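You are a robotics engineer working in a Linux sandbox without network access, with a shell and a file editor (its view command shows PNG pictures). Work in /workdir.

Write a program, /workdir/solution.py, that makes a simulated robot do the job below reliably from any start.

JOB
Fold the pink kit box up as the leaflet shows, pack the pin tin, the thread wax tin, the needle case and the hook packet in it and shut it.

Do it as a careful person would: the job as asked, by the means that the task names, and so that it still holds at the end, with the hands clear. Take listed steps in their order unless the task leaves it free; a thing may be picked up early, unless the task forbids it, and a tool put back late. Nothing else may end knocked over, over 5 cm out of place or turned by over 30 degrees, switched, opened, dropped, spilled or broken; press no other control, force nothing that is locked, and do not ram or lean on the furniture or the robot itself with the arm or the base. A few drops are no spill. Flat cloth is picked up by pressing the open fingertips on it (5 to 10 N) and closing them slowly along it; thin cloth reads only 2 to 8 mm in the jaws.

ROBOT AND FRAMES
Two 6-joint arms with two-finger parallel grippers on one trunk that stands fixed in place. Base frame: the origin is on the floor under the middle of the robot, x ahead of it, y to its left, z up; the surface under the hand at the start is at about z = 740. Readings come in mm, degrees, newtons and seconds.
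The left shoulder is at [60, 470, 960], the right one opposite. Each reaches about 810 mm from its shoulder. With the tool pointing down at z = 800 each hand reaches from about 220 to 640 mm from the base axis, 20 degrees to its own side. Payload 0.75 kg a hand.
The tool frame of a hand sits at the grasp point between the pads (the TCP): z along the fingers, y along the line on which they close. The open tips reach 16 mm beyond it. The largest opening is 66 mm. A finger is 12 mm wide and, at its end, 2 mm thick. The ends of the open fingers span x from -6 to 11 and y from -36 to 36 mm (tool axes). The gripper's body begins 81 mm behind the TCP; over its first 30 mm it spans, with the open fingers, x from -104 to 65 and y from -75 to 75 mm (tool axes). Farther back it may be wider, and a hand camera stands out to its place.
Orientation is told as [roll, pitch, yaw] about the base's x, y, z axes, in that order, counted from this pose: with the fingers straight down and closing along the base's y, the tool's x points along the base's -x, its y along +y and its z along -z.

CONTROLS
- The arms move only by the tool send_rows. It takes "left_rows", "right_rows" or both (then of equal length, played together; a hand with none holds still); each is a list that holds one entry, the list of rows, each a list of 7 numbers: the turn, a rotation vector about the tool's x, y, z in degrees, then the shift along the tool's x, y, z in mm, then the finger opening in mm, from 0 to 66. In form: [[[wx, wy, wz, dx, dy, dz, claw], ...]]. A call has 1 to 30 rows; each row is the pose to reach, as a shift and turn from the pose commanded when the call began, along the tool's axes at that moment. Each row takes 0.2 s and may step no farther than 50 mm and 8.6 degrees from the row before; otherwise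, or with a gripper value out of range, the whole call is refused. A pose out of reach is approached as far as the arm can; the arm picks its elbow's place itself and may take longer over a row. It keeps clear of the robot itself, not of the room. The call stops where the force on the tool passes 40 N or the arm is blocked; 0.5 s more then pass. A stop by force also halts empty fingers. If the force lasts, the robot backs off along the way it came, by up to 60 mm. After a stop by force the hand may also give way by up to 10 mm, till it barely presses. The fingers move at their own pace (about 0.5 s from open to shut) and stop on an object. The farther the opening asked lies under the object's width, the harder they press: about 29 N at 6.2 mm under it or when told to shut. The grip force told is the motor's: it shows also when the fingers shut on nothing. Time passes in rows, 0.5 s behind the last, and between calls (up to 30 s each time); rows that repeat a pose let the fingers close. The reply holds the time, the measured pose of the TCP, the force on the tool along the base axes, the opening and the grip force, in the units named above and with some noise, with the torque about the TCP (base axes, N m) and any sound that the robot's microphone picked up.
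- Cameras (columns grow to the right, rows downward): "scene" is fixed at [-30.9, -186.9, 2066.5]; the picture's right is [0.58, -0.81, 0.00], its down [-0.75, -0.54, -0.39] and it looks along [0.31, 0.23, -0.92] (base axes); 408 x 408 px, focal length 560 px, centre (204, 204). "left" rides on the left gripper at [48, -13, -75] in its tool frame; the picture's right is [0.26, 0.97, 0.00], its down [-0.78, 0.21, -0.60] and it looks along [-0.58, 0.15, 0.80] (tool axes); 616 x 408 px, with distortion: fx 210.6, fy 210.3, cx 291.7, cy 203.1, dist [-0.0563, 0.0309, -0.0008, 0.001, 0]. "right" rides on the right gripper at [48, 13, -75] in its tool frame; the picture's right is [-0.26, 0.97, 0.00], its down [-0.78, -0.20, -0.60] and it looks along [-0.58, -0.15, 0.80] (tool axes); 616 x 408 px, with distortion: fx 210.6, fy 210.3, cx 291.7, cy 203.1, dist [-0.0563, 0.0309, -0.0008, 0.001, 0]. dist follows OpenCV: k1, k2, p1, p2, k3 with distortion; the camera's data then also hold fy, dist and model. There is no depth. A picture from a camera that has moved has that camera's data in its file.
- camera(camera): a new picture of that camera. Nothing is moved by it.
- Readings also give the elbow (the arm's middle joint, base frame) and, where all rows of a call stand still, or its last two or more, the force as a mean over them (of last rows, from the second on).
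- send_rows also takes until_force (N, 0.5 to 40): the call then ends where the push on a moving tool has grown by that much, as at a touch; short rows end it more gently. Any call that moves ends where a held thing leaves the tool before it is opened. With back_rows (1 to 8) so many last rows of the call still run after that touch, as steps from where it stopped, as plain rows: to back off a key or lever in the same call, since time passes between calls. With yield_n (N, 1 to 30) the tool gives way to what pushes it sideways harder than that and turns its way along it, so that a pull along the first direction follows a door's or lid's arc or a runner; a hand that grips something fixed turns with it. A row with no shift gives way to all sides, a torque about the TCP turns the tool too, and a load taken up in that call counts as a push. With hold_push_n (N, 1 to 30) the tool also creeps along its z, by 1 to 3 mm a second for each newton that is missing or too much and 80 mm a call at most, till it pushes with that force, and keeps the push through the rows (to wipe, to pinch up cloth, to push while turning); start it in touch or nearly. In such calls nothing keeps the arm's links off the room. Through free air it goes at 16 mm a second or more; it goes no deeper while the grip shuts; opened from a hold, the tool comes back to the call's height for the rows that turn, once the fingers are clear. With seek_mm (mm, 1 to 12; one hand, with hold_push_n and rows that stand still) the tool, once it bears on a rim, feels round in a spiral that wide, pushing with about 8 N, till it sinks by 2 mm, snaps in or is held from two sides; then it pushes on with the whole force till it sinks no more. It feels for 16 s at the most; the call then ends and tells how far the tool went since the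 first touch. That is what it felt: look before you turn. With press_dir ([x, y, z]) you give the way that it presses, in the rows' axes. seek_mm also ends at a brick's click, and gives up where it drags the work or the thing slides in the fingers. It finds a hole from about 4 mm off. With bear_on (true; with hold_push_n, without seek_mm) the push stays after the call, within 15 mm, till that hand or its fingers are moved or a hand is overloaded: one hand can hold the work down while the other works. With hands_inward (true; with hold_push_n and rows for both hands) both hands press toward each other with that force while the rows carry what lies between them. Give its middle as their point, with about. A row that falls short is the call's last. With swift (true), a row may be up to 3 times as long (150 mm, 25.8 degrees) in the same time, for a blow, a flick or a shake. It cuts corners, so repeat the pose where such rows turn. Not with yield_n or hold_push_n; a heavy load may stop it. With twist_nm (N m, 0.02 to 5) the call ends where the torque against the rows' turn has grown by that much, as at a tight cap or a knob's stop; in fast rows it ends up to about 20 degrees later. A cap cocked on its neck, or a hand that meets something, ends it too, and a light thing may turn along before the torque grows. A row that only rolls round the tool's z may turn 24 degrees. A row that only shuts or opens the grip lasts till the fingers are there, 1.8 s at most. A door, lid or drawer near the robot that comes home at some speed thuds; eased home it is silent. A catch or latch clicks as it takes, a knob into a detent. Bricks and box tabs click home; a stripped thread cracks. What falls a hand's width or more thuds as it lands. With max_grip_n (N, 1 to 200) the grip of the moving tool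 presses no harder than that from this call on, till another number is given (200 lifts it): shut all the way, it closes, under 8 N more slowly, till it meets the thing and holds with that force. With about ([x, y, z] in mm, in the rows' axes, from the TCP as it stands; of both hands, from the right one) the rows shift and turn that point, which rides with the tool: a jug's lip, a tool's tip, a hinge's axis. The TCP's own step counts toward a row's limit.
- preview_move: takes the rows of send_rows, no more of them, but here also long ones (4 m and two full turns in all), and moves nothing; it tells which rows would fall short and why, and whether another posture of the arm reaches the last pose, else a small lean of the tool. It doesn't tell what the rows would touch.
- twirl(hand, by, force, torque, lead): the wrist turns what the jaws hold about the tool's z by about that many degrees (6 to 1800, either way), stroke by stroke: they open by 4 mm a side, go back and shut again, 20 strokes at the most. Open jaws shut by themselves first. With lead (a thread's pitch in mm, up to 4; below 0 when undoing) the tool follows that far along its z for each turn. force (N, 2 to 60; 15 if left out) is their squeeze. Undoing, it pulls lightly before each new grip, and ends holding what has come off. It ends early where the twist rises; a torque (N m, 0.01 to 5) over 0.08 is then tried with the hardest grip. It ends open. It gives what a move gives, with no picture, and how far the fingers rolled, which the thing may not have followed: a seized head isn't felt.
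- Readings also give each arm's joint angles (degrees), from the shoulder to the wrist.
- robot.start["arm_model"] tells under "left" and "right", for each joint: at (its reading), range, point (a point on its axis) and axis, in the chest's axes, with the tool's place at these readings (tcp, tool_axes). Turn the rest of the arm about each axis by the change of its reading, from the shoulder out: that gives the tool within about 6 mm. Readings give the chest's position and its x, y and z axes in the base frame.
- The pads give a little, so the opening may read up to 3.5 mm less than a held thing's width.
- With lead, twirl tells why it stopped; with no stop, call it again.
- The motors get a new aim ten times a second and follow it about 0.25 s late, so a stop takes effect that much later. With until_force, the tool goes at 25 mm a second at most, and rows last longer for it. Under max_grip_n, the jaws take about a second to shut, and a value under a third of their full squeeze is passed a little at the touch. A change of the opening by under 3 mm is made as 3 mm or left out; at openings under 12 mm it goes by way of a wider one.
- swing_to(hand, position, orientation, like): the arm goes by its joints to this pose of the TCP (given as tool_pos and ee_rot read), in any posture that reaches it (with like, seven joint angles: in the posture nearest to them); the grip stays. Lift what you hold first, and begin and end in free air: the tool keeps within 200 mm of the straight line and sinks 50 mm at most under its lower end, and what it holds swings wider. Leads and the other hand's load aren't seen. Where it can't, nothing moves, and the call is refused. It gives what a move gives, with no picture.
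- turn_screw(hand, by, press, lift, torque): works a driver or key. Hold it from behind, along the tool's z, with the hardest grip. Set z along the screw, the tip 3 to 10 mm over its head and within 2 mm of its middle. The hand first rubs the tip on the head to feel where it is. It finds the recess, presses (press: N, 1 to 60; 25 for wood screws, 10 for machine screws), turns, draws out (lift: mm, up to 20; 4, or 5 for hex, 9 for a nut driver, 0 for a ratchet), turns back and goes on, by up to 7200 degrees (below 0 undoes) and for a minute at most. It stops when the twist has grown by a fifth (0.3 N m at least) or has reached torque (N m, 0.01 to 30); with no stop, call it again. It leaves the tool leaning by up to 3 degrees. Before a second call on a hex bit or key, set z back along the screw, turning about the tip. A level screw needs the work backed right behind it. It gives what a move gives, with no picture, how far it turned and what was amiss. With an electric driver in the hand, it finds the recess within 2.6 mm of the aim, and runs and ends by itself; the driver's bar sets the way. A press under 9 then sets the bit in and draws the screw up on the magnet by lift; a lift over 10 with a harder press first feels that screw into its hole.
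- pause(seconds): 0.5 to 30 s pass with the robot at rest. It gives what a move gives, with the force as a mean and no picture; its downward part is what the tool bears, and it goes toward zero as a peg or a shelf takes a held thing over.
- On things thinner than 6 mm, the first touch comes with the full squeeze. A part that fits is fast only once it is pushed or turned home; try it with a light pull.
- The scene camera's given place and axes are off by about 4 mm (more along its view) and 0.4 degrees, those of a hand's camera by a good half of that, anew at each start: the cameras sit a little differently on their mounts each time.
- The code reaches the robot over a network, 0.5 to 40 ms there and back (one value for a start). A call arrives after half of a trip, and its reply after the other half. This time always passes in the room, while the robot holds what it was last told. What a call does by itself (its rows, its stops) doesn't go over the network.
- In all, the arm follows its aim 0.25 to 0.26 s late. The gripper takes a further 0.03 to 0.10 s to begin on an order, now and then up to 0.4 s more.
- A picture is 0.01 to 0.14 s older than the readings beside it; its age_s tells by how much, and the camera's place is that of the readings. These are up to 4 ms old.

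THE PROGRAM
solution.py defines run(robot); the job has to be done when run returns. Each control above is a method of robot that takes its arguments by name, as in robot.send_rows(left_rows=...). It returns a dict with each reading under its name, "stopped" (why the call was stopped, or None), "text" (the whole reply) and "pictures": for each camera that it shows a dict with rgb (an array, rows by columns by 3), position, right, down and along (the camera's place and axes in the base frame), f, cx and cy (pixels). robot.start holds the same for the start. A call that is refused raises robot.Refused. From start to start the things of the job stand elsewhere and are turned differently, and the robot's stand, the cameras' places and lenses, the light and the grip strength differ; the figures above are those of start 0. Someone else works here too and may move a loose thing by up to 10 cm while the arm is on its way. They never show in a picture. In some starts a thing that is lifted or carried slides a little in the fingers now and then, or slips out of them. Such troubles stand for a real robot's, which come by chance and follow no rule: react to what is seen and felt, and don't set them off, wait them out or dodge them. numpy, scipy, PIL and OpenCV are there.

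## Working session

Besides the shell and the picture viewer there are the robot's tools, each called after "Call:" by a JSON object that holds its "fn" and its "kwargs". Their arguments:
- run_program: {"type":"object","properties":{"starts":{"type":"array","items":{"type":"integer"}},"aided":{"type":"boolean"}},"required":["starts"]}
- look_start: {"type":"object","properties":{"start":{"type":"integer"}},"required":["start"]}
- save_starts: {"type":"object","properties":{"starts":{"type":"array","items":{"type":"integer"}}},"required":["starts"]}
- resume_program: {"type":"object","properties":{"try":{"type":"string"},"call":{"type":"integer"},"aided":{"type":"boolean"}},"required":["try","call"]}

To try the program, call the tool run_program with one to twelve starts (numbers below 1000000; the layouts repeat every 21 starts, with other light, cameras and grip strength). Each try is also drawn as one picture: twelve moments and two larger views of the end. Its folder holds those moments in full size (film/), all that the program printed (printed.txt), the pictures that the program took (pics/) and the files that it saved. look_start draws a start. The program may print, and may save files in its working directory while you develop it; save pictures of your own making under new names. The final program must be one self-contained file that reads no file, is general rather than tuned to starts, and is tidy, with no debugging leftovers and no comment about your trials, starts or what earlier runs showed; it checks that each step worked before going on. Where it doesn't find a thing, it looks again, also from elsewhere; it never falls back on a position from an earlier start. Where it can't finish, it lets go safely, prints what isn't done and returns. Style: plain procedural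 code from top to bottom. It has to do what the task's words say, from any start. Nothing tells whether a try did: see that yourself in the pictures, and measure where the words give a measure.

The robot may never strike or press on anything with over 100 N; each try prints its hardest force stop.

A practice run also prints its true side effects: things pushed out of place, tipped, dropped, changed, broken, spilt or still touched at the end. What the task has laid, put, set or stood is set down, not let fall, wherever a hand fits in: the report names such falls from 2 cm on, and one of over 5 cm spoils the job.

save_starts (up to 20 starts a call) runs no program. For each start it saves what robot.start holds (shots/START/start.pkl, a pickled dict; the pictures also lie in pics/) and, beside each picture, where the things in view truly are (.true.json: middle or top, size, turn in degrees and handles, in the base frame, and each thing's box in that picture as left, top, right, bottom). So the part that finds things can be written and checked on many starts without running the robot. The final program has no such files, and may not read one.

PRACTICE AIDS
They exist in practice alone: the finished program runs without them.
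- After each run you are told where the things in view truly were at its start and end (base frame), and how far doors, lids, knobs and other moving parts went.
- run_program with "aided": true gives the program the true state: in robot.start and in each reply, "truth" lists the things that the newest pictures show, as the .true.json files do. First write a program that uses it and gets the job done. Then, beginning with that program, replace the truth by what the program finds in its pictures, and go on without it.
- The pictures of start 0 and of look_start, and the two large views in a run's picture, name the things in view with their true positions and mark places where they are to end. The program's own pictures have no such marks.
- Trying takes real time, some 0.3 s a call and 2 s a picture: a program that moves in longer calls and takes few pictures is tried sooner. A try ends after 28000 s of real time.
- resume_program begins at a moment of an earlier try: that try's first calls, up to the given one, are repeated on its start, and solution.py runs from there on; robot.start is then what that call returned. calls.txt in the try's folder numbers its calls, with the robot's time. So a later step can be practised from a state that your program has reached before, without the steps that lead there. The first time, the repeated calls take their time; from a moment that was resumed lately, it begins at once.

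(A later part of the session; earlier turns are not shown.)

View /workdir/view/final_check.png

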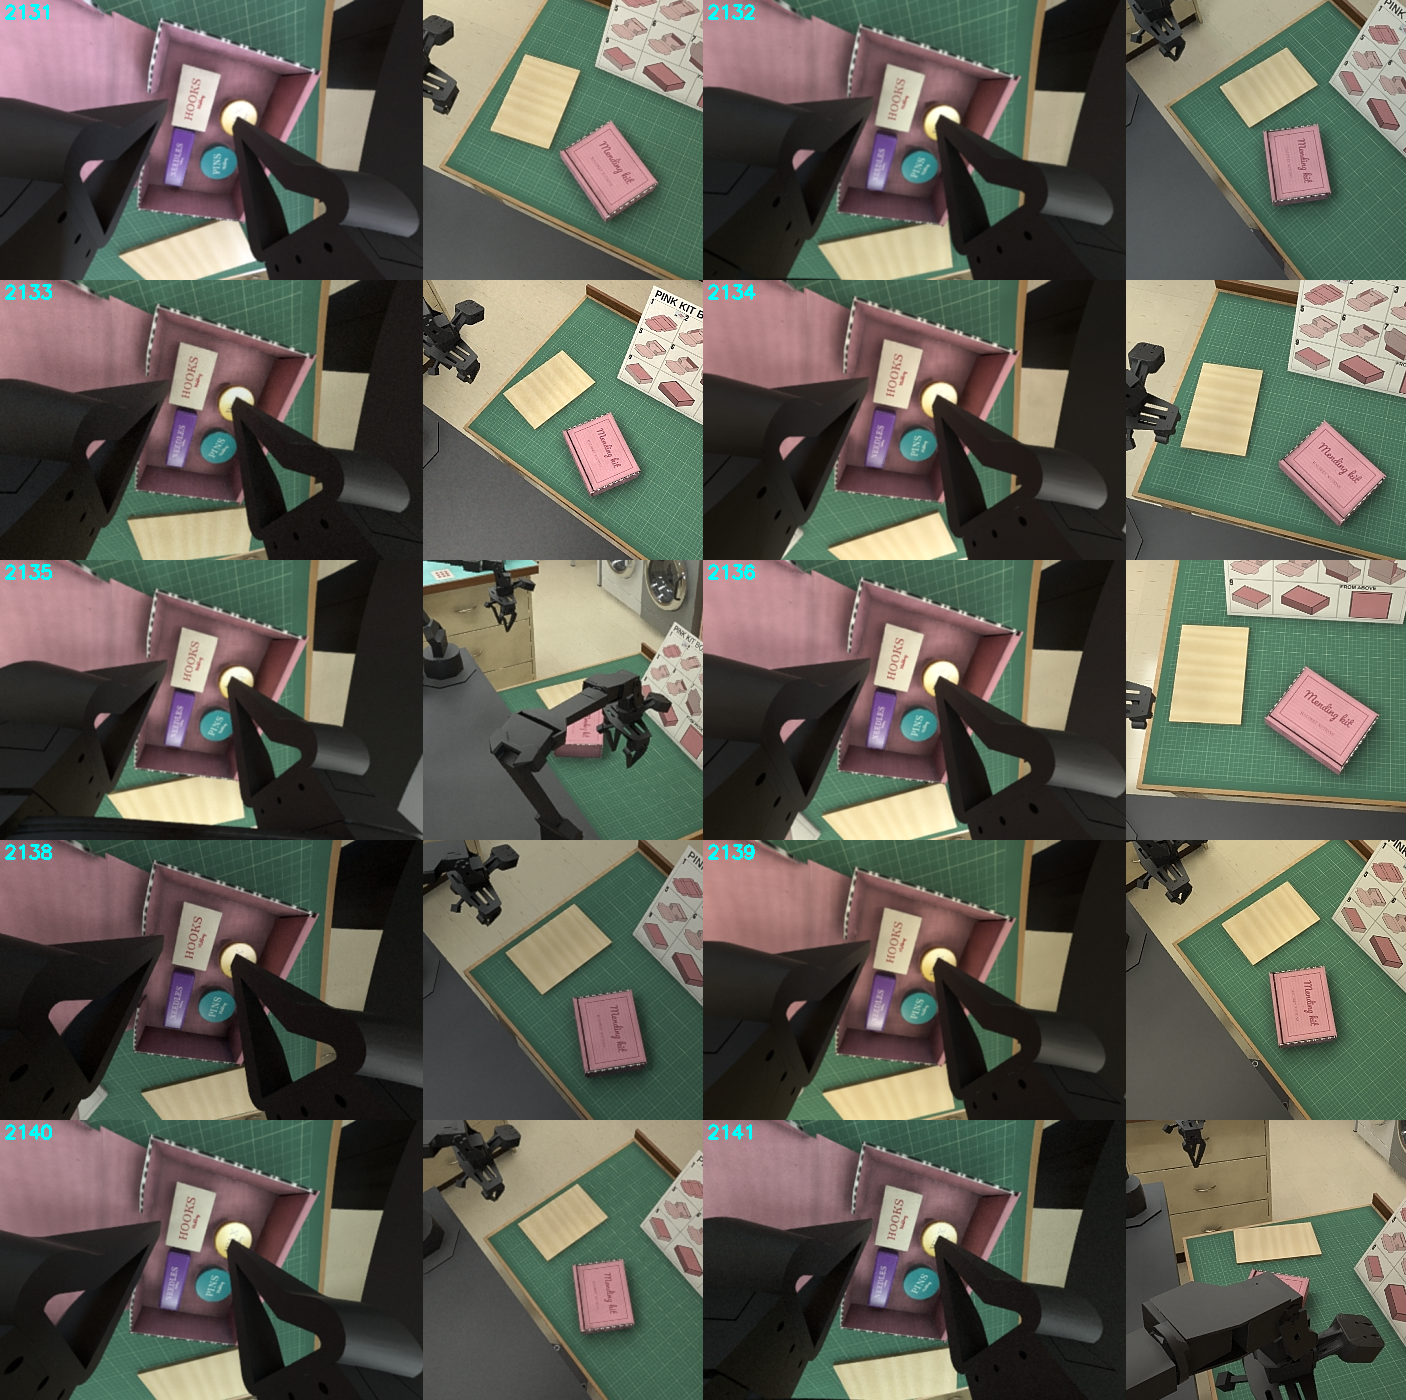

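```bash
cd /workdir && for d in runs/110_*; do echo "$d scene pics: $(ls $d/pics | grep scene.png | sed 's/_scene.png//' | tr '\n' ' ')"; done; cat > /tmp/s2.py <<'EOF'
import glob,cv2,numpy as np,os
ims=[]
for d in sorted(glob.glob('runs/110_*')):
    P=sorted(glob.glob(d+'/pics/*.png')); n=[int(os.path.basename(p)[:3]) for p in P]
    for i,p in enumerate(P):
        if i>8 and 'scene' in p and 'scene' in P[i-1] and n[i]-n[i-1]==1:
            h=[q for q in P[:i] if 'scene' not in q][-1]
            a=cv2.resize(cv2.imread(h),(362,240),interpolation=cv2.INTER_AREA); e=cv2.resize(cv2.imread(p)[60:340,40:320],(240,240))
            cv2.putText(a,d[-4:]+' '+str(n[i]),(4,18),0,.6,(255,255,0),2); ims.append(np.hstack([a,e]))
print(len(ims))
if ims:
    if len(ims)%2: ims.append(ims[0]*0)
    cv2.imwrite('view/retries.png',np.vstack([np.hstack(ims[i:i+2]) for i in range(0,len(ims),2)]))
EOF
python3 /tmp/s2.py
```

```text
runs/110_start2131 scene pics: 000 004 034 436 550 579 580 665 
runs/110_start2132 scene pics: 000 004 035 427 547 652 
runs/110_start2133 scene pics: 000 004 035 453 576 606 607 651 652 706 
runs/110_start2134 scene pics: 000 004 035 379 508 570 571 626 
runs/110_start2135 scene pics: 000 004 035 458 590 697 
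runs/110_start2136 scene pics: 000 004 035 412 529 633 
runs/110_start2138 scene pics: 000 004 034 336 337 430 555 663 
runs/110_start2139 scene pics: 000 004 035 441 556 661 
runs/110_start2140 scene pics: 000 004 034 414 542 648 
runs/110_start2141 scene pics: 000 004 035 384 501 530 531 617 
6
```

```bash
cd /workdir && cmp solution.py bak/final_109.py && echo same && python3 -m py_compile solution.py && echo compiles && wc -l solution.py && grep -nE "truth|open\(|pickle|imwrite|\.save\(|np\.load" solution.py | head
```

```text
same
compiles
2304 solution.py
```

View /workdir/view/retries.png

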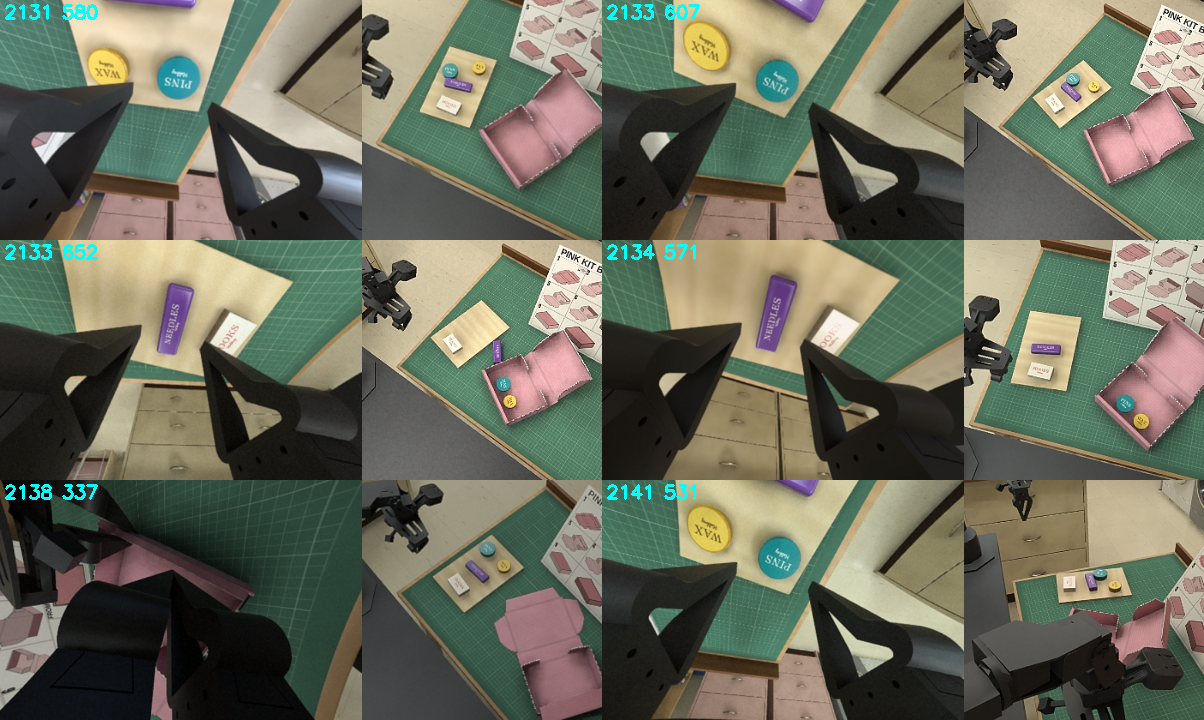

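```bash
cd /workdir && ls; ls -d */ | head -30; find . -maxdepth 3 -type d -name "*2133*" | head; 
```

```text
__pycache__
bak
dev
pics
runs
shots
solution.py
src
start0
view
__pycache__/
bak/
dev/
pics/
runs/
shots/
src/
start0/
view/
./runs/110_start2133
```

```bash
cd /workdir/runs && ls 110_start2133; cat 110_start2133/printed.txt; echo; sed -n 595,670p 110_start2133/calls.txt | cut -c1-260; ls 110_start2133/pics | tail -40
```

```text
calls.txt
film
film.png
pics
printed.txt
solution.py
The box is folded, packed and shut.

595 1067.6 s camera
596 1071.5 s camera
597 1075.8 s send_rows
598 1075.8 s camera
599 1078.6 s send_rows
600 1079.9 s send_rows
601 1082.7 s send_rows
602 1084.6 s send_rows
603 1086.3 s send_rows
604 1086.3 s camera
605 1089.7 s send_rows
606 1091.2 s send_rows
607 1091.9 s send_rows
608 1093.5 s send_rows
609 1095.6 s send_rows
610 1095.6 s camera
611 1097.9 s swing_to
612 1101.1 s send_rows
613 1101.1 s camera
614 1104.2 s send_rows
615 1105.5 s send_rows
616 1108.2 s send_rows
617 1110.1 s send_rows
618 1113.5 s send_rows
619 1113.5 s camera
620 1116.8 s send_rows
621 1118.3 s send_rows
622 1119.1 s send_rows
623 1121.4 s send_rows
624 1123.6 s send_rows
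625 1123.6 s camera
626 1126.7 s swing_to
627 1130.9 s send_rows
628 1135.2 s send_rows
629 1135.2 s camera
630 1138.1 s send_rows
631 1138.1 s camera
632 1140.6 s send_rows
633 1141.5 s send_rows
634 1146.8 s send_rows
635 1148.4 s send_rows
636 1154.9 s send_rows
637 1158.5 s send_rows
638 1161.2 s send_rows
639 1162.9 s send_rows
640 1165.7 s send_rows
641 1166.6 s send_rows
642 1167.9 s send_rows
643 1173.4 s pause
644 1175.3 s send_rows
645 1176.1 s swing_to
646 1179.9 s send_rows
647 1180.7 s swing_to
648 1185.4 s send_rows
649 1185.4 s camera
606_scene.json
606_scene.png
607_scene.json
607_scene.png
609_left.json
609_left.png
615_left.json
615_left.png
621_left.json
621_left.png
624_left.json
624_left.png
630_left.json
630_left.png
636_left.json
636_left.png
639_left.json
639_left.png
651_scene.json
651_scene.png
652_scene.json
652_scene.png
654_left.json
654_left.png
660_left.json
660_left.png
666_left.json
666_left.png
669_left.json
669_left.png
675_left.json
675_left.png
681_left.json
681_left.png
686_left.json
686_left.png
688_left.json
688_left.png
706_scene.json
706_scene.png
```

```bash
cd /workdir/runs && for d in 110_start*; do echo $d; grep -niE "slip|left the|leaves|lost|thud|stopp" $d/calls.txt | cut -c1-200 | head -8; done; cat ../src/pack*.py 2>/dev/null | head -260; ls ../src
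```

```text
110_start2131
110_start2132
110_start2133
110_start2134
110_start2135
110_start2136
110_start2138
110_start2139
110_start2140
110_start2141
a_head.py
b_vision.py
c_motion.py
d_strokes.py
dbg.py
e_steps.py
f_pack.py
g_close.py
h_run.py
```

```bash
cd /workdir && cat src/f_pack.py; sed -n 650,740p runs/110_start2133/calls.txt | cut -c1-120 | paste - - -
```

```text
# ---------------------------------------------------------------- packing
# Each notion's spot in the box leaves room for the fingers, the wings and the flap.

SPOTS = {"pin tin": (-31, -24, 90), "thread wax tin": (33, -27, 90), "needle case": (-37, 27, 0), "hook packet": (47, 25, 0)}
GENTLE_GRIP, GRIP_HEIGHT, OVER_WALLS = 12.0, 5.0, 66.0


def gripping(foot, spin, lean, claw):
    """The hand around a thing that stands at a point, closing across a heading and leaning along it."""
    R = leaning(spin, lean, spin)
    return tip_at(foot + UP * GRIP_HEIGHT + 6 * R[:, 2] * [1, 1, 0], R, 0, claw)


def picking(name, turned, lean):
    foot, yaw = state["things"][name]
    return gripping(foot, yaw + turned, lean, min(66, THINGS[name].width + 24))


def setting(name, turned, lean):
    x, y, yaw = SPOTS[name]
    return gripping(vec(x, y, CARD), yaw + turned, lean, THINGS[name].width)


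def plan_packing(name):
    turns = range(0, 360, 180 if THINGS[name].length > THINGS[name].width else 30)
    options = [(abs(lean) / 3, (turned, flip, lean), [to_box(picking(name, turned, lean)), setting(name, flip, lean)])
               for turned, flip, lean in product(turns, (0, 180), (0, -15, 15, -30, 30))]
    around = card_tree([creases()], [name, BOARD])
    return best(plan for hand in HANDS for plan in rate(hand, options, [(around, around), (around, FREE)], 1))


def holds_thing(hand, name):
    return abs(state["reply"][hand + "_gripper_width"] + 1 - THINGS[name].width) < 6


def pick_up(name):
    """Go over a notion until it is seen to be right under the hand, and lift it."""
    for _ in range(4):
        plan, foot = chosen(plan_packing(name)), state["things"][name][0]
        hand, (turned, _, lean), spin = plan.hand, plan.choice, state["things"][name][1] + plan.choice[0]
        park(other(hand))
        travel(hand, raised(picking(name, turned, lean), 60))
        if not find_things(look(hand), name):
            del state["things"][name]
            raise Mishap(f"the {name} is not where it was expected")
        if np.linalg.norm(state["things"][name][0] - foot) < 20:
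            break
    turned += 180 * round((spin - turned - state["things"][name][1]) / 180)
    pose = picking(name, turned, lean)
    glide(hand, raised(pose, 40), raised(pose, 24))
    tell(hand, "above")
    move(hand, pose, step=8)
    tell(hand, "down"); peek(hand)
    set_claw(hand, 0, GENTLE_GRIP)
    tell(hand, "shut")
    if holds_thing(hand, name):
        del state["things"][name]
        state["fallen"].add(name)
        move(hand, raised(aimed_pose(hand), OVER_WALLS))
    if not holds_thing(hand, name):
        raise Mishap(f"the {name} is not in the fingers")
    return plan, pose._replace(claw=0)


def seen_in_hand(view, hand, name, lean):
    """By how much a held thing sits off the fingertips, along them."""
    p, R = hand_pose(hand)[:2]
    spin = np.degrees(np.arctan2(-R[0, 1], R[1, 1]))
    usual = p - gripping(np.zeros(3), spin, lean, 0).p
    score, foot, _ = match_thing(view, name, usual, (30, 30), spin + np.arange(-6, 7, 3), 1)
    say("in hand", score, (foot - usual) @ rot_z(spin))
    return (foot - usual) @ rot_z(spin)[:, 0] * (score > 1)


def set_down(hand, pose, name):
    glide(hand, raised(pose, 50), raised(pose, 26))
    move(hand, raised(pose, 4), pose._replace(force=-3 * UP), step=6)
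    tell(hand, "down")
    move(hand, pose)
    if holds_thing(hand, name):
        state["fallen"].discard(name)
    set_claw(hand, min(66, THINGS[name].width + 8))
    move(hand, raised(aimed_pose(hand), 80))


def pack(name):
    plan, origin = pick_up(name)
    hand, (_, flip, lean) = plan.hand, plan.choice
    pose = setting(name, flip, lean)._replace(claw=0)
    try:
        travel(hand, from_box(raised(pose, OVER_WALLS + 8)))
        view = look(hand)
    except Mishap:
        if holds_thing(hand, name):
            travel(hand, raised(origin, OVER_WALLS))
            set_down(hand, origin, name)
        raise
    if not holds_thing(hand, name):
        raise Mishap(f"the {name} has slipped out")
    shift = rot_z(SPOTS[name][2] + flip)[:, 0] * seen_in_hand(view, hand, name, lean)
    set_down(hand, from_box(pose._replace(p=pose.p - shift)), name)
    box_was_touched()
    find_things(look(hand), name)


def is_packed(name):
    """Whether a notion lies in the box, out of the way of the wings and the flap; from then on it goes with the box."""
    if name in state["things"] and name not in state["fallen"]:
        (foot, yaw), (b, B) = state["things"][name], box_pose()
        corners = (footprint(name, yaw) + (foot - b)[:2]) @ B[:2, :2]
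        say("packed?", name, corners.min(0), corners.max(0))
        if (abs(corners - [0, 3]) < [87, 62]).all():
            del state["things"][name]
            state["packed"].add(name)
    return name in state["packed"]
```

```bash
cd /workdir && python3 - <<'E'
from PIL import Image, ImageDraw
import os
d='runs/110_start2133/pics/'
n=['607_scene','624_left','630_left','636_left','639_left','651_scene','654_left','660_left','669_left']
W,H=462,306
im=Image.new('RGB',(W*3,H*3))
for i,k in enumerate(n):
    a=Image.open(d+k+'.png').convert('RGB'); a.thumbnail((W,H))
    im.paste(a,((i%3)*W,(i//3)*H)); ImageDraw.Draw(im).text(((i%3)*W+4,(i//3)*H+4),k,fill=(0,255,255))
im.save('view/retry2133.png')
E
sed -n 585,700p runs/110_start2133/calls.txt | paste - - - - ; cat src/h_run.py; grep -n "pause" src/*.py
```

```text
585 1051.5 s send_rows	586 1053.0 s send_rows	587 1055.5 s send_rows	588 1057.4 s send_rows
589 1060.1 s send_rows	590 1060.8 s send_rows	591 1062.3 s send_rows	592 1063.5 s send_rows
593 1064.2 s swing_to	594 1067.6 s send_rows	595 1067.6 s camera	596 1071.5 s camera
597 1075.8 s send_rows	598 1075.8 s camera	599 1078.6 s send_rows	600 1079.9 s send_rows
601 1082.7 s send_rows	602 1084.6 s send_rows	603 1086.3 s send_rows	604 1086.3 s camera
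605 1089.7 s send_rows	606 1091.2 s send_rows	607 1091.9 s send_rows	608 1093.5 s send_rows
609 1095.6 s send_rows	610 1095.6 s camera	611 1097.9 s swing_to	612 1101.1 s send_rows
613 1101.1 s camera	614 1104.2 s send_rows	615 1105.5 s send_rows	616 1108.2 s send_rows
617 1110.1 s send_rows	618 1113.5 s send_rows	619 1113.5 s camera	620 1116.8 s send_rows
621 1118.3 s send_rows	622 1119.1 s send_rows	623 1121.4 s send_rows	624 1123.6 s send_rows
625 1123.6 s camera	626 1126.7 s swing_to	627 1130.9 s send_rows	628 1135.2 s send_rows
629 1135.2 s camera	630 1138.1 s send_rows	631 1138.1 s camera	632 1140.6 s send_rows
633 1141.5 s send_rows	634 1146.8 s send_rows	635 1148.4 s send_rows	636 1154.9 s send_rows
637 1158.5 s send_rows	638 1161.2 s send_rows	639 1162.9 s send_rows	640 1165.7 s send_rows
641 1166.6 s send_rows	642 1167.9 s send_rows	643 1173.4 s pause	644 1175.3 s send_rows
645 1176.1 s swing_to	646 1179.9 s send_rows	647 1180.7 s swing_to	648 1185.4 s send_rows
649 1185.4 s camera			


# ---------------------------------------------------------------- finding things again

def views_around():
    """Views of the table: from the scene camera, then from the hands at one place after another."""
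    park()
    for camera in ("scene", *HANDS):
        yield take_view(camera)
    for x, y in ((330, 230), (340, 70), (450, 330), (450, 150)):
        for hand in HANDS:
            travel(hand, Pose(vec(x, y * SIDE[hand], 930), leaning(0, 0, 0), 66))
            yield take_view(hand)
            park(hand)


def seek(*names):
    missing = list(names)
    for view in views_around():
        missing = [name for name in missing if not find_things(view, name)]
        if not missing:
            return
    raise Trouble(f"the {missing[0]} is nowhere to be seen")


def seek_box(yaws):
    if not any(find_box(view, yaws) for view in views_around()):
        raise Trouble("the box is nowhere to be seen")
    box_was_touched()


def get_bearings(start):
    """Find the box and the notions, and learn the arms' errors by looking at the blank from several postures."""
    known = {hand: fit_fingers(hand, start["pictures"][hand], state["claw", hand]) for hand in HANDS}
    for hand in HANDS:
        swing(hand, parked(hand))
    seek_box(range(0, 360, 6))
    for hand in HANDS:
        for x, y, z, spin, lean, toward in VIEWPOINTS:
            s, away = SIDE[hand], (box_pose()[0] + 60 * box_pose()[1][:, 1] - shoulder(hand)) * [1, 1, 0]
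            over = shoulder(hand) * [1, 1, 0] + unit(away) * min(np.linalg.norm(away), 505)
            try:
                travel(hand, Pose(over + vec(x, s * y, TABLE + z), leaning(s * spin, lean, s * toward), 66))
                view = look(hand)
                known[hand] = known[hand] or fit_fingers(hand, view["picture"], 66)
            except Mishap:
                say("MISHAP in bearings")
                seek_box(range(0, 360, 6))
        park(hand)
    say("fingers", known)
    seek(*THINGS)


VIEWPOINTS = ((0, 0, 160, 0, 10, 180), (0, -40, 110, -70, 30, -90), (40, 0, 100, -120, 12, 180),
              (-20, -40, 110, 30, 35, -40), (0, 20, 80, -60, 0, 0))


def free_hands():
    """Let go of whatever is pressed or pinched, and take both hands out of the way."""
    let_up()
    for hand in HANDS:
        here = hand_pose(hand)
        if here.p[2] < TABLE + 110:
            move(hand, here._replace(claw=state["claw", hand]))
            set_claw(hand, min(66, here.claw + 20))
            move(hand, within_reach(hand, withdrawn(aimed_pose(hand), 45)), step=15)
    park()


def recover(worked):
    """After a mishap, find out anew where the box and the notions are, and how the creases that were worked stand."""
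    free_hands()
    for name in worked:
        expect(name, angle(name), 15)
    seek_box(box_place()[2] + np.arange(-40, 41, 4))
    find_things(take_view("scene"), *(name for name in THINGS if name not in state["packed"]))
    missing = [name for name in NOTIONS if name not in {*state["things"], *state["packed"]}]
    if missing:
        seek(*missing)


# ---------------------------------------------------------------- the job
# Each step has a usual place (x, y, yaw) of the box where both hands have room for it:
# one for a blank that lay with its lid to the left, and one for the right.

PLACES = {
    "near side": ((425, -125, 10), (432, -65, 172)),
    "far side": ((352, -155, -16), (380, -115, 170)),
    "ears": ((378, -205, 2), (352, -15, 186)),
    "front": ((388, -119, -26), (390, -36, 168)),
    "lock": ((388, -119, -26), (397, 45, 203)),
    "back": ((358, -92, -37), (368, 30, 205)),
    "wings": ((300, -20, -90), (300, -20, -90)),
    "lid": ((370, 35, -120), (370, 35, -120))}
Step = namedtuple("Step", "what place plan action done worked after", defaults=[(), ()])
ATTEMPTS = 5


def move_box(goal):
    """Bring the box as far toward a goal as there is room; by a wall if one stands already."""
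    grips = wall_grips() if state["clicks"] else [grip for s in (-1, 1) if angle(("side", s)) > 60 for grip in side_grips(s)]
    way = way_to(goal)
    let_up()
    for share in (1, 0.5, 0.3):
        near = way[round(share * (len(way) - 1))]
        plan = plan_slide(grips, near) if grips else plan_drag(near)
        if room_of(plan) > 3:
            break
    (slide_box if grips else drag_blank)(chosen(plan), near)


def roomy_place(step):
    """A step's usual place, or else one near it where the hands have more room; that room comes first."""
    here = box_place()

    def rated(goal):
        state["mean"][PLACE] = goal = clear_of_things(goal)
        room = min(room_of(step.plan()), 3 * room_for_card(goal))
        state["mean"][PLACE] = here
        return room, goal

    found = rated(step.place or here)
    for reach in (1, 2, 1, 3):
        if found[0] < 8:
            shifts = reach * np.vstack([np.eye(3), -np.eye(3)]) * [15, 18, 7]
            found = max([found] + [rated(found[1] + shift) for shift in shifts], key=lambda entry: entry[0])
            say("search", found)
    return found


def make_room(step):
    """Move the box to where the hands have room for a step, and plan that."""
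    room, goal = roomy_place(step)
    for _ in range(5):
        plan = step.plan() if box_is_at(goal) else None
        if room_of(plan) > min(5, room - 3):
            return chosen(plan)
        move_box(goal)
    return chosen(step.plan())


def job_steps(right):
    near, label = 1 if right else -1, {-1: "left", 1: "right"}
    front, places = ["front", "rim", "inner"], {name: pair[right] for name, pair in PLACES.items()}

    def fold(what, place, name, plan, action, least, *after):
        return Step(what, places[place], lambda: plan(name), lambda found: action(name, found), lambda: angle(name) > least,
                    [name], after)

    def stow(name):
        return Step(f"pack the {name}", places["lid"], lambda: plan_packing(name), lambda _: pack(name),
                    lambda: is_packed(name))

    ears = [fold(f"fold the {label[s]} {ear} in", "ears", (ear, s), plan_ear, fold_ear, 0.52 * EAR_BENDS[ear])
            for ear, s in (("front ear", -near), ("front ear", near), ("back ear", near), ("back ear", -near))]
    top = Step("bend the wall top over", places["front"], plan_top_bend, bend_top,
               lambda: roll_now() > 45 and angle("front") + roll_now() > 84, front)
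    lock = Step("click the inner wall down", places["lock"], plan_lock, lock_front,
                lambda: state["clicks"] and roll_now() > 160, front + [("side", -1), ("side", 1)], [top])
    back = Step("fold the back wall up", places["back"], lambda: plan_tipping(front_grips(), TIPPED), raise_back,
                lambda: tray_tilt() > 27 and angle("lid") < 20, ["back", "lid"], ears[2:])
    firm = Step("press the inner wall home", None, plan_firming, firm_front, lambda: "front" in state["pressed"])
    return [
        fold(f"fold the {label[near]} side up", "near side", ("side", near), plan_side, fold_side, 70),
        fold(f"fold the {label[-near]} side up", "far side", ("side", -near), plan_side, fold_side, 70),
        *ears,
        Step("raise the front wall", places["front"], plan_front_lift, lift_front, lambda: angle("front") > 25, front),
        top,
        lock,
        firm,
        back,
        fold("fold the lid's flap in", "back", "flap", plan_lid_fold, fold_on_lid, 62, back),
        *(fold(f"fold the lid's {label[s]} wing in", "wings", ("wing", s), plan_lid_fold, fold_on_lid, 88, back) for s in (-1, 1)),
        Step("set the tray down", None, lambda: plan_tipping(wall_grips(), 0), lower_tray, lambda: state["base"] == "floor", ["back"]),
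        firm._replace(place=places["lid"]),
        *map(stow, NOTIONS),
        Step("shut the lid", places["lid"], plan_swing, shut_lid, lambda: "lid" in state["pressed"] and lid_swing() > AJAR,
             ["back", "lid", "flap"])]


def carry_out(step):
    """Try a step until it is seen to be done; a step that it builds on is mended first."""
    reason, state["failed"] = "it does not hold", []
    for attempt in range(ATTEMPTS):
        say("=====", step.what, attempt); checkpoint(step.what, attempt)
        try:
            if attempt:
                state["failed"].append(state["chosen"])
                recover(step.worked)
            if not step.done():
                for earlier in step.after:
                    if not earlier.done():
                        carry_out(earlier)
                step.action(make_room(step))
            if step.done():
                return
        except Mishap as mishap:
            reason = mishap
            say("MISHAP", mishap); peek("scene")
    raise Trouble(reason)


def run(robot):
    begin(robot)
    left_to_do = ["the whole job"]
    try:
        get_bearings(robot.start)
        steps = job_steps(lid_to_the_right())
        for k, step in enumerate(steps):
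            left_to_do = [later.what for later in steps[k:]]
            carry_out(step)
        print("The box is folded, packed and shut.")
    except (Trouble, Mishap, robot.Refused) as trouble:
        print(f"Stopped: {trouble}. Not done: {'; '.join(left_to_do)}.")
    for _ in range(ATTEMPTS):
        with suppress(Mishap, robot.Refused):
            return free_hands()
    print("The hands could not be cleared.")
src/d_strokes.py:188:    state["reply"] = state["robot"].pause(seconds=seconds)
```

View /workdir/view/retry2133.png

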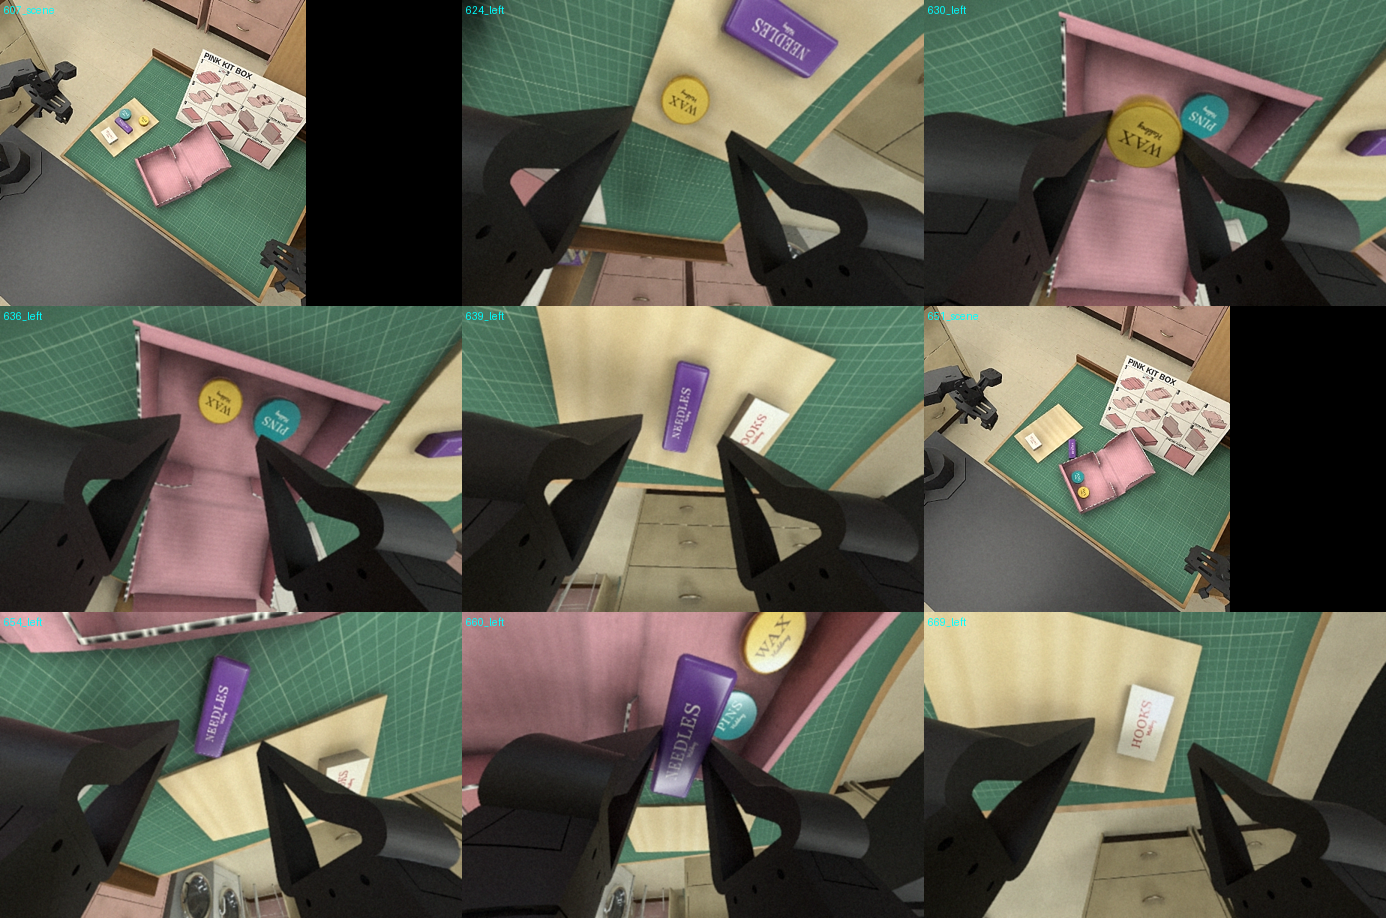

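```bash
cd /workdir/runs && python3 - <<'E'
import os,re
for s,p in ((2131,580),(2133,607),(2133,652),(2134,571),(2141,531),(2138,337)):
    d=f'110_start{s}'
    calls=[l.split() for l in open(d+'/calls.txt') if l.strip() and l.split()[0].isdigit()]
    cams=[int(c[0]) for c in calls if c[-1]=='camera']
    pics=sorted(f[:-4] for f in os.listdir(d+'/pics') if f.endswith('.png'))
    pics=sorted(pics,key=lambda f:int(f.split('_')[0]))
    pics=[f for f in pics if not f.startswith('000')]
    print(s,len(cams),len(pics))
    m=dict(zip(pics[::-1],cams[::-1]))
    k=m.get(f'{p:03d}_scene')
    inv={v:k_ for k_,v in m.items()}
    prev=None
    for c in calls:
        n=int(c[0]);t=float(c[1])
        if k-18<=n<=k+1: print('   ',n,f'{t-prev:.1f}',c[-1],inv.get(n,''))
        prev=t
E
head -3 110_start2133/calls.txt
```

```text
2131 112 112
    510 1.6 send_rows 
    511 0.1 camera 562_left
    512 2.5 send_rows 
    513 0.9 send_rows 
    514 1.2 send_rows 
    515 0.7 send_rows 
    516 2.5 send_rows 
    517 1.3 swing_to 
    518 3.5 send_rows 
    519 0.0 camera 570_left
    520 2.3 send_rows 
    521 1.1 send_rows 
    522 3.9 send_rows 
    523 0.8 send_rows 
    524 1.1 send_rows 
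    525 1.1 send_rows 
    526 3.8 send_rows 
    527 0.0 camera 579_scene
    528 3.9 camera 580_scene
    529 4.6 send_rows 
2133 118 118
    534 0.1 camera 588_left
    535 1.4 send_rows 
    536 1.0 send_rows 
    537 1.1 send_rows 
    538 0.7 send_rows 
    539 0.7 send_rows 
    540 2.8 send_rows 
    541 1.3 swing_to 
    542 3.3 send_rows 
    543 0.0 camera 597_left
    544 2.6 send_rows 
    545 1.3 send_rows 
    546 4.7 send_rows 
    547 0.7 send_rows 
    548 1.6 send_rows 
    549 1.1 send_rows 
    550 3.9 send_rows 
    551 0.0 camera 606_scene
    552 3.9 camera 607_scene
    553 4.9 send_rows 
2133 118 118
    578 0.7 send_rows 
    579 1.2 send_rows 
    580 2.1 send_rows 
    581 0.0 camera 636_left
    582 1.1 swing_to 
    583 4.1 send_rows 
    584 0.1 camera 639_left
    585 2.6 send_rows 
    586 1.5 send_rows 
    587 2.5 send_rows 
    588 1.9 send_rows 
    589 2.7 send_rows 
    590 0.7 send_rows 
    591 1.5 send_rows 
    592 1.2 send_rows 
    593 0.7 swing_to 
    594 3.4 send_rows 
    595 0.0 camera 651_scene
    596 3.9 camera 652_scene
    597 4.3 send_rows 
2134 100 100
    501 1.6 send_rows 
    502 0.7 send_rows 
    503 1.1 send_rows 
    504 2.1 send_rows 
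    505 0.0 camera 556_left
    506 1.1 swing_to 
    507 4.7 send_rows 
    508 0.1 camera 559_left
    509 2.4 send_rows 
    510 1.3 send_rows 
    511 2.7 send_rows 
    512 2.4 send_rows 
    513 0.7 send_rows 
    514 1.2 send_rows 
    515 1.1 send_rows 
    516 0.7 swing_to 
    517 4.4 send_rows 
    518 0.1 camera 570_scene
    519 4.0 camera 571_scene
    520 4.8 send_rows 
2141 101 101
    460 1.5 send_rows 
    461 0.1 camera 513_left
    462 3.0 send_rows 
    463 0.9 send_rows 
    464 1.2 send_rows 
    465 0.7 send_rows 
    466 2.5 send_rows 
    467 1.2 swing_to 
    468 3.4 send_rows 
    469 0.0 camera 521_left
    470 1.8 send_rows 
    471 1.2 send_rows 
    472 4.7 send_rows 
    473 0.7 send_rows 
    474 1.6 send_rows 
    475 1.3 send_rows 
    476 3.9 send_rows 
    477 0.0 camera 530_scene
    478 2.8 camera 531_scene
    479 4.4 send_rows 
2138 107 107
    277 0.7 swing_to 
    278 1.0 send_rows 
    279 0.0 camera 320_left
    280 2.0 send_rows 
    281 0.0 camera 322_left
    282 2.5 send_rows 
    283 1.8 send_rows 
    284 0.8 send_rows 
    285 1.1 send_rows 
    286 1.1 send_rows 
    287 0.7 send_rows 
    288 1.1 send_rows 
    289 1.4 send_rows 
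    290 0.7 swing_to 
    291 4.8 send_rows 
    292 0.7 swing_to 
    293 3.0 send_rows 
    294 0.0 camera 336_scene
    295 2.6 camera 337_scene
    296 6.3 send_rows 
1 2.9 s send_rows
2 6.5 s send_rows
3 6.5 s camera
```

```bash
cd /workdir && cmp solution.py bak/final_109.py && cat > solution.py <<'E'
def run(robot):
    print("stopped:", robot.start.get("stopped"))
    print(robot.start.get("text"))
E
```

```text
(no output)
```

Call:
{"fn": "resume_program", "kwargs": {"try": "110_start2133", "call": 589}}

```text
start 2133: the program ran to its end; ended at 1060 s after 0 calls; force stops 0; side effects: none; picture: runs/111_start2133/film.png
truly, at the start (base frame, mm): pink kit box middle [364.0, -96.0, 741.0], turned 25.0 degrees; pin tin middle [531.0, 312.0, 757.0], turned -103.0 degrees; pink kit box inside top [363.0, -95.0, 743.0], turned 25.0 degrees; thread wax tin middle [514.0, 234.0, 757.0], turned -103.0 degrees; needle case middle [449.0, 289.0, 757.0], turned -99.0 degrees; hook packet middle [378.0, 305.0, 757.0], turned -108.0 degrees; pink kit box back wall middle [323.0, -9.0, 741.0], turned to -0.0 degrees (shut 90.0, open 0.0); pink kit box right back ear middle [433.0, 41.0, 741.0], turned to 0.0 degrees (shut 90.0, open 0.0); pink kit box lid middle [285.0, 73.0, 741.0], turned to -0.0 degrees (shut 90.0, open 0.0); pink kit box right side middle [473.0, -45.0, 741.0], turned to 0.0 degrees (shut 90.0, open 0.0); pink kit box left back ear middle [214.0, -61.0, 741.0], turned to 0.0 degrees (shut 90.0, open 0.0); pink kit box left side middle [255.0, -147.0, 741.0], turned to 0.0 degrees (shut 90.0, open 0.0); pink kit box right lid wing middle [384.0, 122.0, 741.0], turned to 0.0 degrees (shut 90.0, open 0.0); pink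 kit box front wall middle [404.0, -183.0, 741.0], turned to -0.0 degrees (shut 90.0, open 0.0); pink kit box left lid wing middle [184.0, 29.0, 741.0], turned to 0.0 degrees (shut 90.0, open 0.0); pink kit box wall top middle [416.0, -208.0, 741.0], turned to -0.0 degrees (shut 90.0, open 0.0)
truly, at the end (base frame, mm): pink kit box middle [365.0, 33.0, 741.0], turned -120.0 degrees; pin tin middle [360.0, 74.0, 752.0], turned -133.0 degrees; pink kit box inside top [366.0, 32.0, 743.0], turned -120.0 degrees; thread wax tin middle [324.0, 21.0, 752.0], turned -133.0 degrees; needle case middle [446.0, 162.0, 749.0], turned -142.0 degrees; hook packet middle [378.0, 305.0, 757.0], turned -108.0 degrees; pink kit box left side middle [413.0, 116.0, 766.0], turned to 91.3 degrees (shut 90.0, open 0.0); pink kit box left back ear middle [459.0, 58.0, 765.0], turned to 87.6 degrees (shut 90.0, open 0.0); pink kit box left front ear middle [339.0, 125.0, 765.0], turned to 89.6 degrees (shut 90.0, open 0.0); pink kit box left lid wing middle [541.0, 34.0, 830.0], turned to 97.5 degrees (shut 90.0, open 0.0); pink kit box wall top middle [305.0, 67.0, 790.0], turned to 88.5 degrees (shut 90.0, open 0.0); pink kit box back wall middle [443.0, -12.0, 757.0], turned to 39.2 degrees (shut 90.0, open 0.0); pink kit box inner wall middle [309.0, 66.0, 766.0], turned to 90.7 degrees (shut 90.0, open 0.0); pink kit box front wall middle [302.0, 69.0, 766.0], turned to 89.4 degrees (shut 90.0, open 0.0); pink kit box lid middle [503.0, -48.0, 814.0], turned to -0.3 degrees (shut 90.0, open 0.0); pink kit box right back ear middle [390.0, -62.0, 765.0], turned to 86.1 degrees (shut 90.0, open 0.0)
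truly, parts that move: pink kit box back wall turns from 90 (shut) to 0 (open) degrees: -0 at the start, -0.7 to 90.6 on the way, 39.2 at the end; pink kit box right back ear turns from 90 (shut) to 0 (open) degrees: 0 at the start, -4.3 to 143.8 on the way, 86.1 at the end; pink kit box lid turns from 90 (shut) to 0 (open) degrees: -0 at the start, -0.3 to 0.6 on the way, -0.3 at the end; pink kit box right side turns from 90 (shut) to 0 (open) degrees: 0 at the start, 0 to 136.6 on the way, 90.1 at the end; pink kit box left back ear turns from 90 (shut) to 0 (open) degrees: 0 at the start, -8.2 to 148 on the way, 87.6 at the end; pink kit box left side turns from 90 (shut) to 0 (open) degrees: 0 at the start, 0 to 138.5 on the way, 91.3 at the end; pink kit box right lid wing turns from 90 (shut) to 0 (open) degrees: 0 at the start, 0 to 164.2 on the way, 95.8 at the end; pink kit box front wall turns from 90 (shut) to 0 (open) degrees: -0 at the start, -0.1 to 90.7 on the way, 89.4 at the end
stopped: stopped in row 7 (left hand): the held thing left the tool; the commanded pose is now the measured one
time_s: 1060.1
left_tool_pos: [438.1, 111.8, 838.8]
left_ee_rot: [0.4, -1.8, 63.9]
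left_contact_force: [3.5, -3.1, 1.1]
left_moment: [0.16, 0.28, 0.03]
left_gripper_width: 5.0
left_grip_force: 0.1
left_joint angles: [44.1, 41.6, 0.0, 69.1, -1.7, 70.2, 108.5]
left_elbow: [235.0, 301.1, 1144.9]
right_tool_pos: [266.0, -384.2, 1014.9]
right_ee_rot: [-4.5, -1.6, 0.3]
right_contact_force: [-0.6, 0.5, 0.9]
right_moment: [0.0, -0.01, 0.01]
right_gripper_width: 65.7
right_grip_force: 0.1
right_joint angles: [26.8, -24.8, 0.0, 123.1, -4.7, 82.3, 27.2]
right_elbow: [-4.0, -502.1, 1257.1]
left joints allow a turn about the tool's z of: [280.0, -60.0]
chest position: [0.3, -0.1, 959.9]
chest axes: [[1.0, 0.0, 0.0], [0.0, 1.0, 0.0], [0.0, 0.0, 1.0]]
stopped in row 7 (left hand): the held thing left the tool; the commanded pose is now the measured one
```

Call:
{"fn": "resume_program", "kwargs": {"try": "110_start2134", "call": 512}}

```text
start 2134: the program ran to its end; ended at 953 s after 0 calls; force stops 0; side effects: none; picture: runs/112_start2134/film.png
truly, at the start (base frame, mm): pink kit box middle [432.0, -75.0, 741.0], turned 12.0 degrees; pin tin middle [533.0, 375.0, 757.0], turned -85.0 degrees; pink kit box inside top [432.0, -73.0, 743.0], turned 12.0 degrees; thread wax tin middle [540.0, 296.0, 757.0], turned -85.0 degrees; needle case middle [462.0, 328.0, 757.0], turned -81.0 degrees; hook packet middle [389.0, 322.0, 757.0], turned -90.0 degrees; pink kit box left back ear middle [294.0, -7.0, 741.0], turned to 0.0 degrees (shut 90.0, open 0.0); pink kit box left lid wing middle [285.0, 87.0, 741.0], turned to 0.0 degrees (shut 90.0, open 0.0); pink kit box left side middle [314.0, -100.0, 741.0], turned to 0.0 degrees (shut 90.0, open 0.0); pink kit box back wall middle [412.0, 19.0, 741.0], turned to -0.0 degrees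 (shut 90.0, open 0.0); pink kit box lid middle [393.0, 108.0, 741.0], turned to 0.0 degrees (shut 90.0, open 0.0); pink kit box lid flap middle [375.0, 192.0, 741.0], turned to 0.0 degrees (shut 90.0, open 0.0); pink kit box left front ear middle [335.0, -195.0, 741.0], turned to -0.0 degrees (shut 90.0, open 0.0); pink kit box right lid wing middle [500.0, 134.0, 741.0], turned to 0.0 degrees (shut 90.0, open 0.0); pink kit box right back ear middle [530.0, 44.0, 741.0], turned to 0.0 degrees (shut 90.0, open 0.0); pink kit box front wall middle [452.0, -168.0, 741.0], turned to -0.0 degrees (shut 90.0, open 0.0)
truly, at the end (base frame, mm): pink kit box middle [360.0, 32.0, 741.0], turned -121.0 degrees; pin tin middle [356.0, 71.0, 752.0], turned -115.0 degrees; pink kit box inside top [361.0, 31.0, 743.0], turned -121.0 degrees; thread wax tin middle [318.0, 18.0, 752.0], turned -114.0 degrees; needle case middle [460.0, 330.0, 757.0], turned -79.0 degrees; hook packet middle [389.0, 322.0, 757.0], turned -90.0 degrees; notions board middle [467.0, 329.0, 744.0], turned -85.0 degrees; pink kit box left side middle [409.0, 114.0, 766.0], turned to 91.6 degrees (shut 90.0, open 0.0); pink kit box left front ear middle [336.0, 124.0, 765.0], turned to 89.6 degrees (shut 90.0, open 0.0); pink kit box left back ear middle [455.0, 55.0, 765.0], turned to 87.9 degrees (shut 90.0, open 0.0); pink kit box wall top middle [301.0, 67.0, 790.0], turned to 87.5 degrees (shut 90.0, open 0.0); pink kit box left lid wing middle [536.0, 30.0, 829.0], turned to 96.9 degrees (shut 90.0, open 0.0); pink kit box inner wall middle [304.0, 65.0, 766.0], turned to 91.6 degrees (shut 90.0, open 0.0); pink kit box front wall middle [298.0, 68.0, 766.0], turned to 89.4 degrees (shut 90.0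, open 0.0); pink kit box back wall middle [437.0, -15.0, 757.0], turned to 39.1 degrees (shut 90.0, open 0.0); pink kit box right lid wing middle [443.0, -125.0, 830.0], turned to 91.9 degrees (shut 90.0, open 0.0)
truly, parts that move: pink kit box left back ear turns from 90 (shut) to 0 (open) degrees: 0 at the start, -13.2 to 148.2 on the way, 87.9 at the end; pink kit box left lid wing turns from 90 (shut) to 0 (open) degrees: 0 at the start, 0 to 166.3 on the way, 96.9 at the end; pink kit box left side turns from 90 (shut) to 0 (open) degrees: 0 at the start, 0 to 140.8 on the way, 91.6 at the end; pink kit box back wall turns from 90 (shut) to 0 (open) degrees: -0 at the start, -1.8 to 90.7 on the way, 39.1 at the end; pink kit box lid turns from 90 (shut) to 0 (open) degrees: 0 at the start, -0.1 to 1.7 on the way, -0 at the end; pink kit box lid flap turns from 90 (shut) to 0 (open) degrees: 0 at the start, 0 to 114.7 on the way, 65.5 at the end; pink kit box left front ear turns from 90 (shut) to 0 (open) degrees: -0 at the start, -13.2 to 141.1 on the way, 89.6 at the end; pink kit box right lid wing turns from 90 (shut) to 0 (open) degrees: 0 at the start, 0 to 157.7 on the way, 91.9 at the end
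stopped: stopped in row 6 (left hand): the held thing left the tool; the commanded pose is now the measured one
time_s: 952.5
left_tool_pos: [458.9, 333.7, 814.2]
left_ee_rot: [0.4, -0.4, 102.0]
left_contact_force: [2.3, 0.2, 0.9]
left_moment: [-0.03, 0.0, 0.04]
left_gripper_width: 2.8
left_grip_force: 0.1
left_joint angles: [18.9, 26.9, 0.0, 101.6, -0.1, 52.1, 120.9]
left_elbow: [239.0, 409.2, 1201.0]
right_tool_pos: [252.4, -375.9, 1014.9]
right_ee_rot: [1.5, 2.0, -0.1]
right_contact_force: [0.6, 1.0, 1.3]
right_moment: [-0.01, 0.0, -0.04]
right_gripper_width: 65.8
right_grip_force: 0.0
right_joint angles: [24.0, -26.2, 0.0, 124.0, 2.2, 83.4, 23.8]
right_elbow: [-12.1, -501.8, 1256.1]
left joints allow a turn about the tool's z of: [290.0, -50.0]
chest position: [-0.1, -0.2, 959.9]
chest axes: [[1.0, 0.0, 0.0], [0.0, 1.0, 0.0], [0.0, 0.0, 1.0]]
stopped in row 6 (left hand): the held thing left the tool; the commanded pose is now the measured one
```

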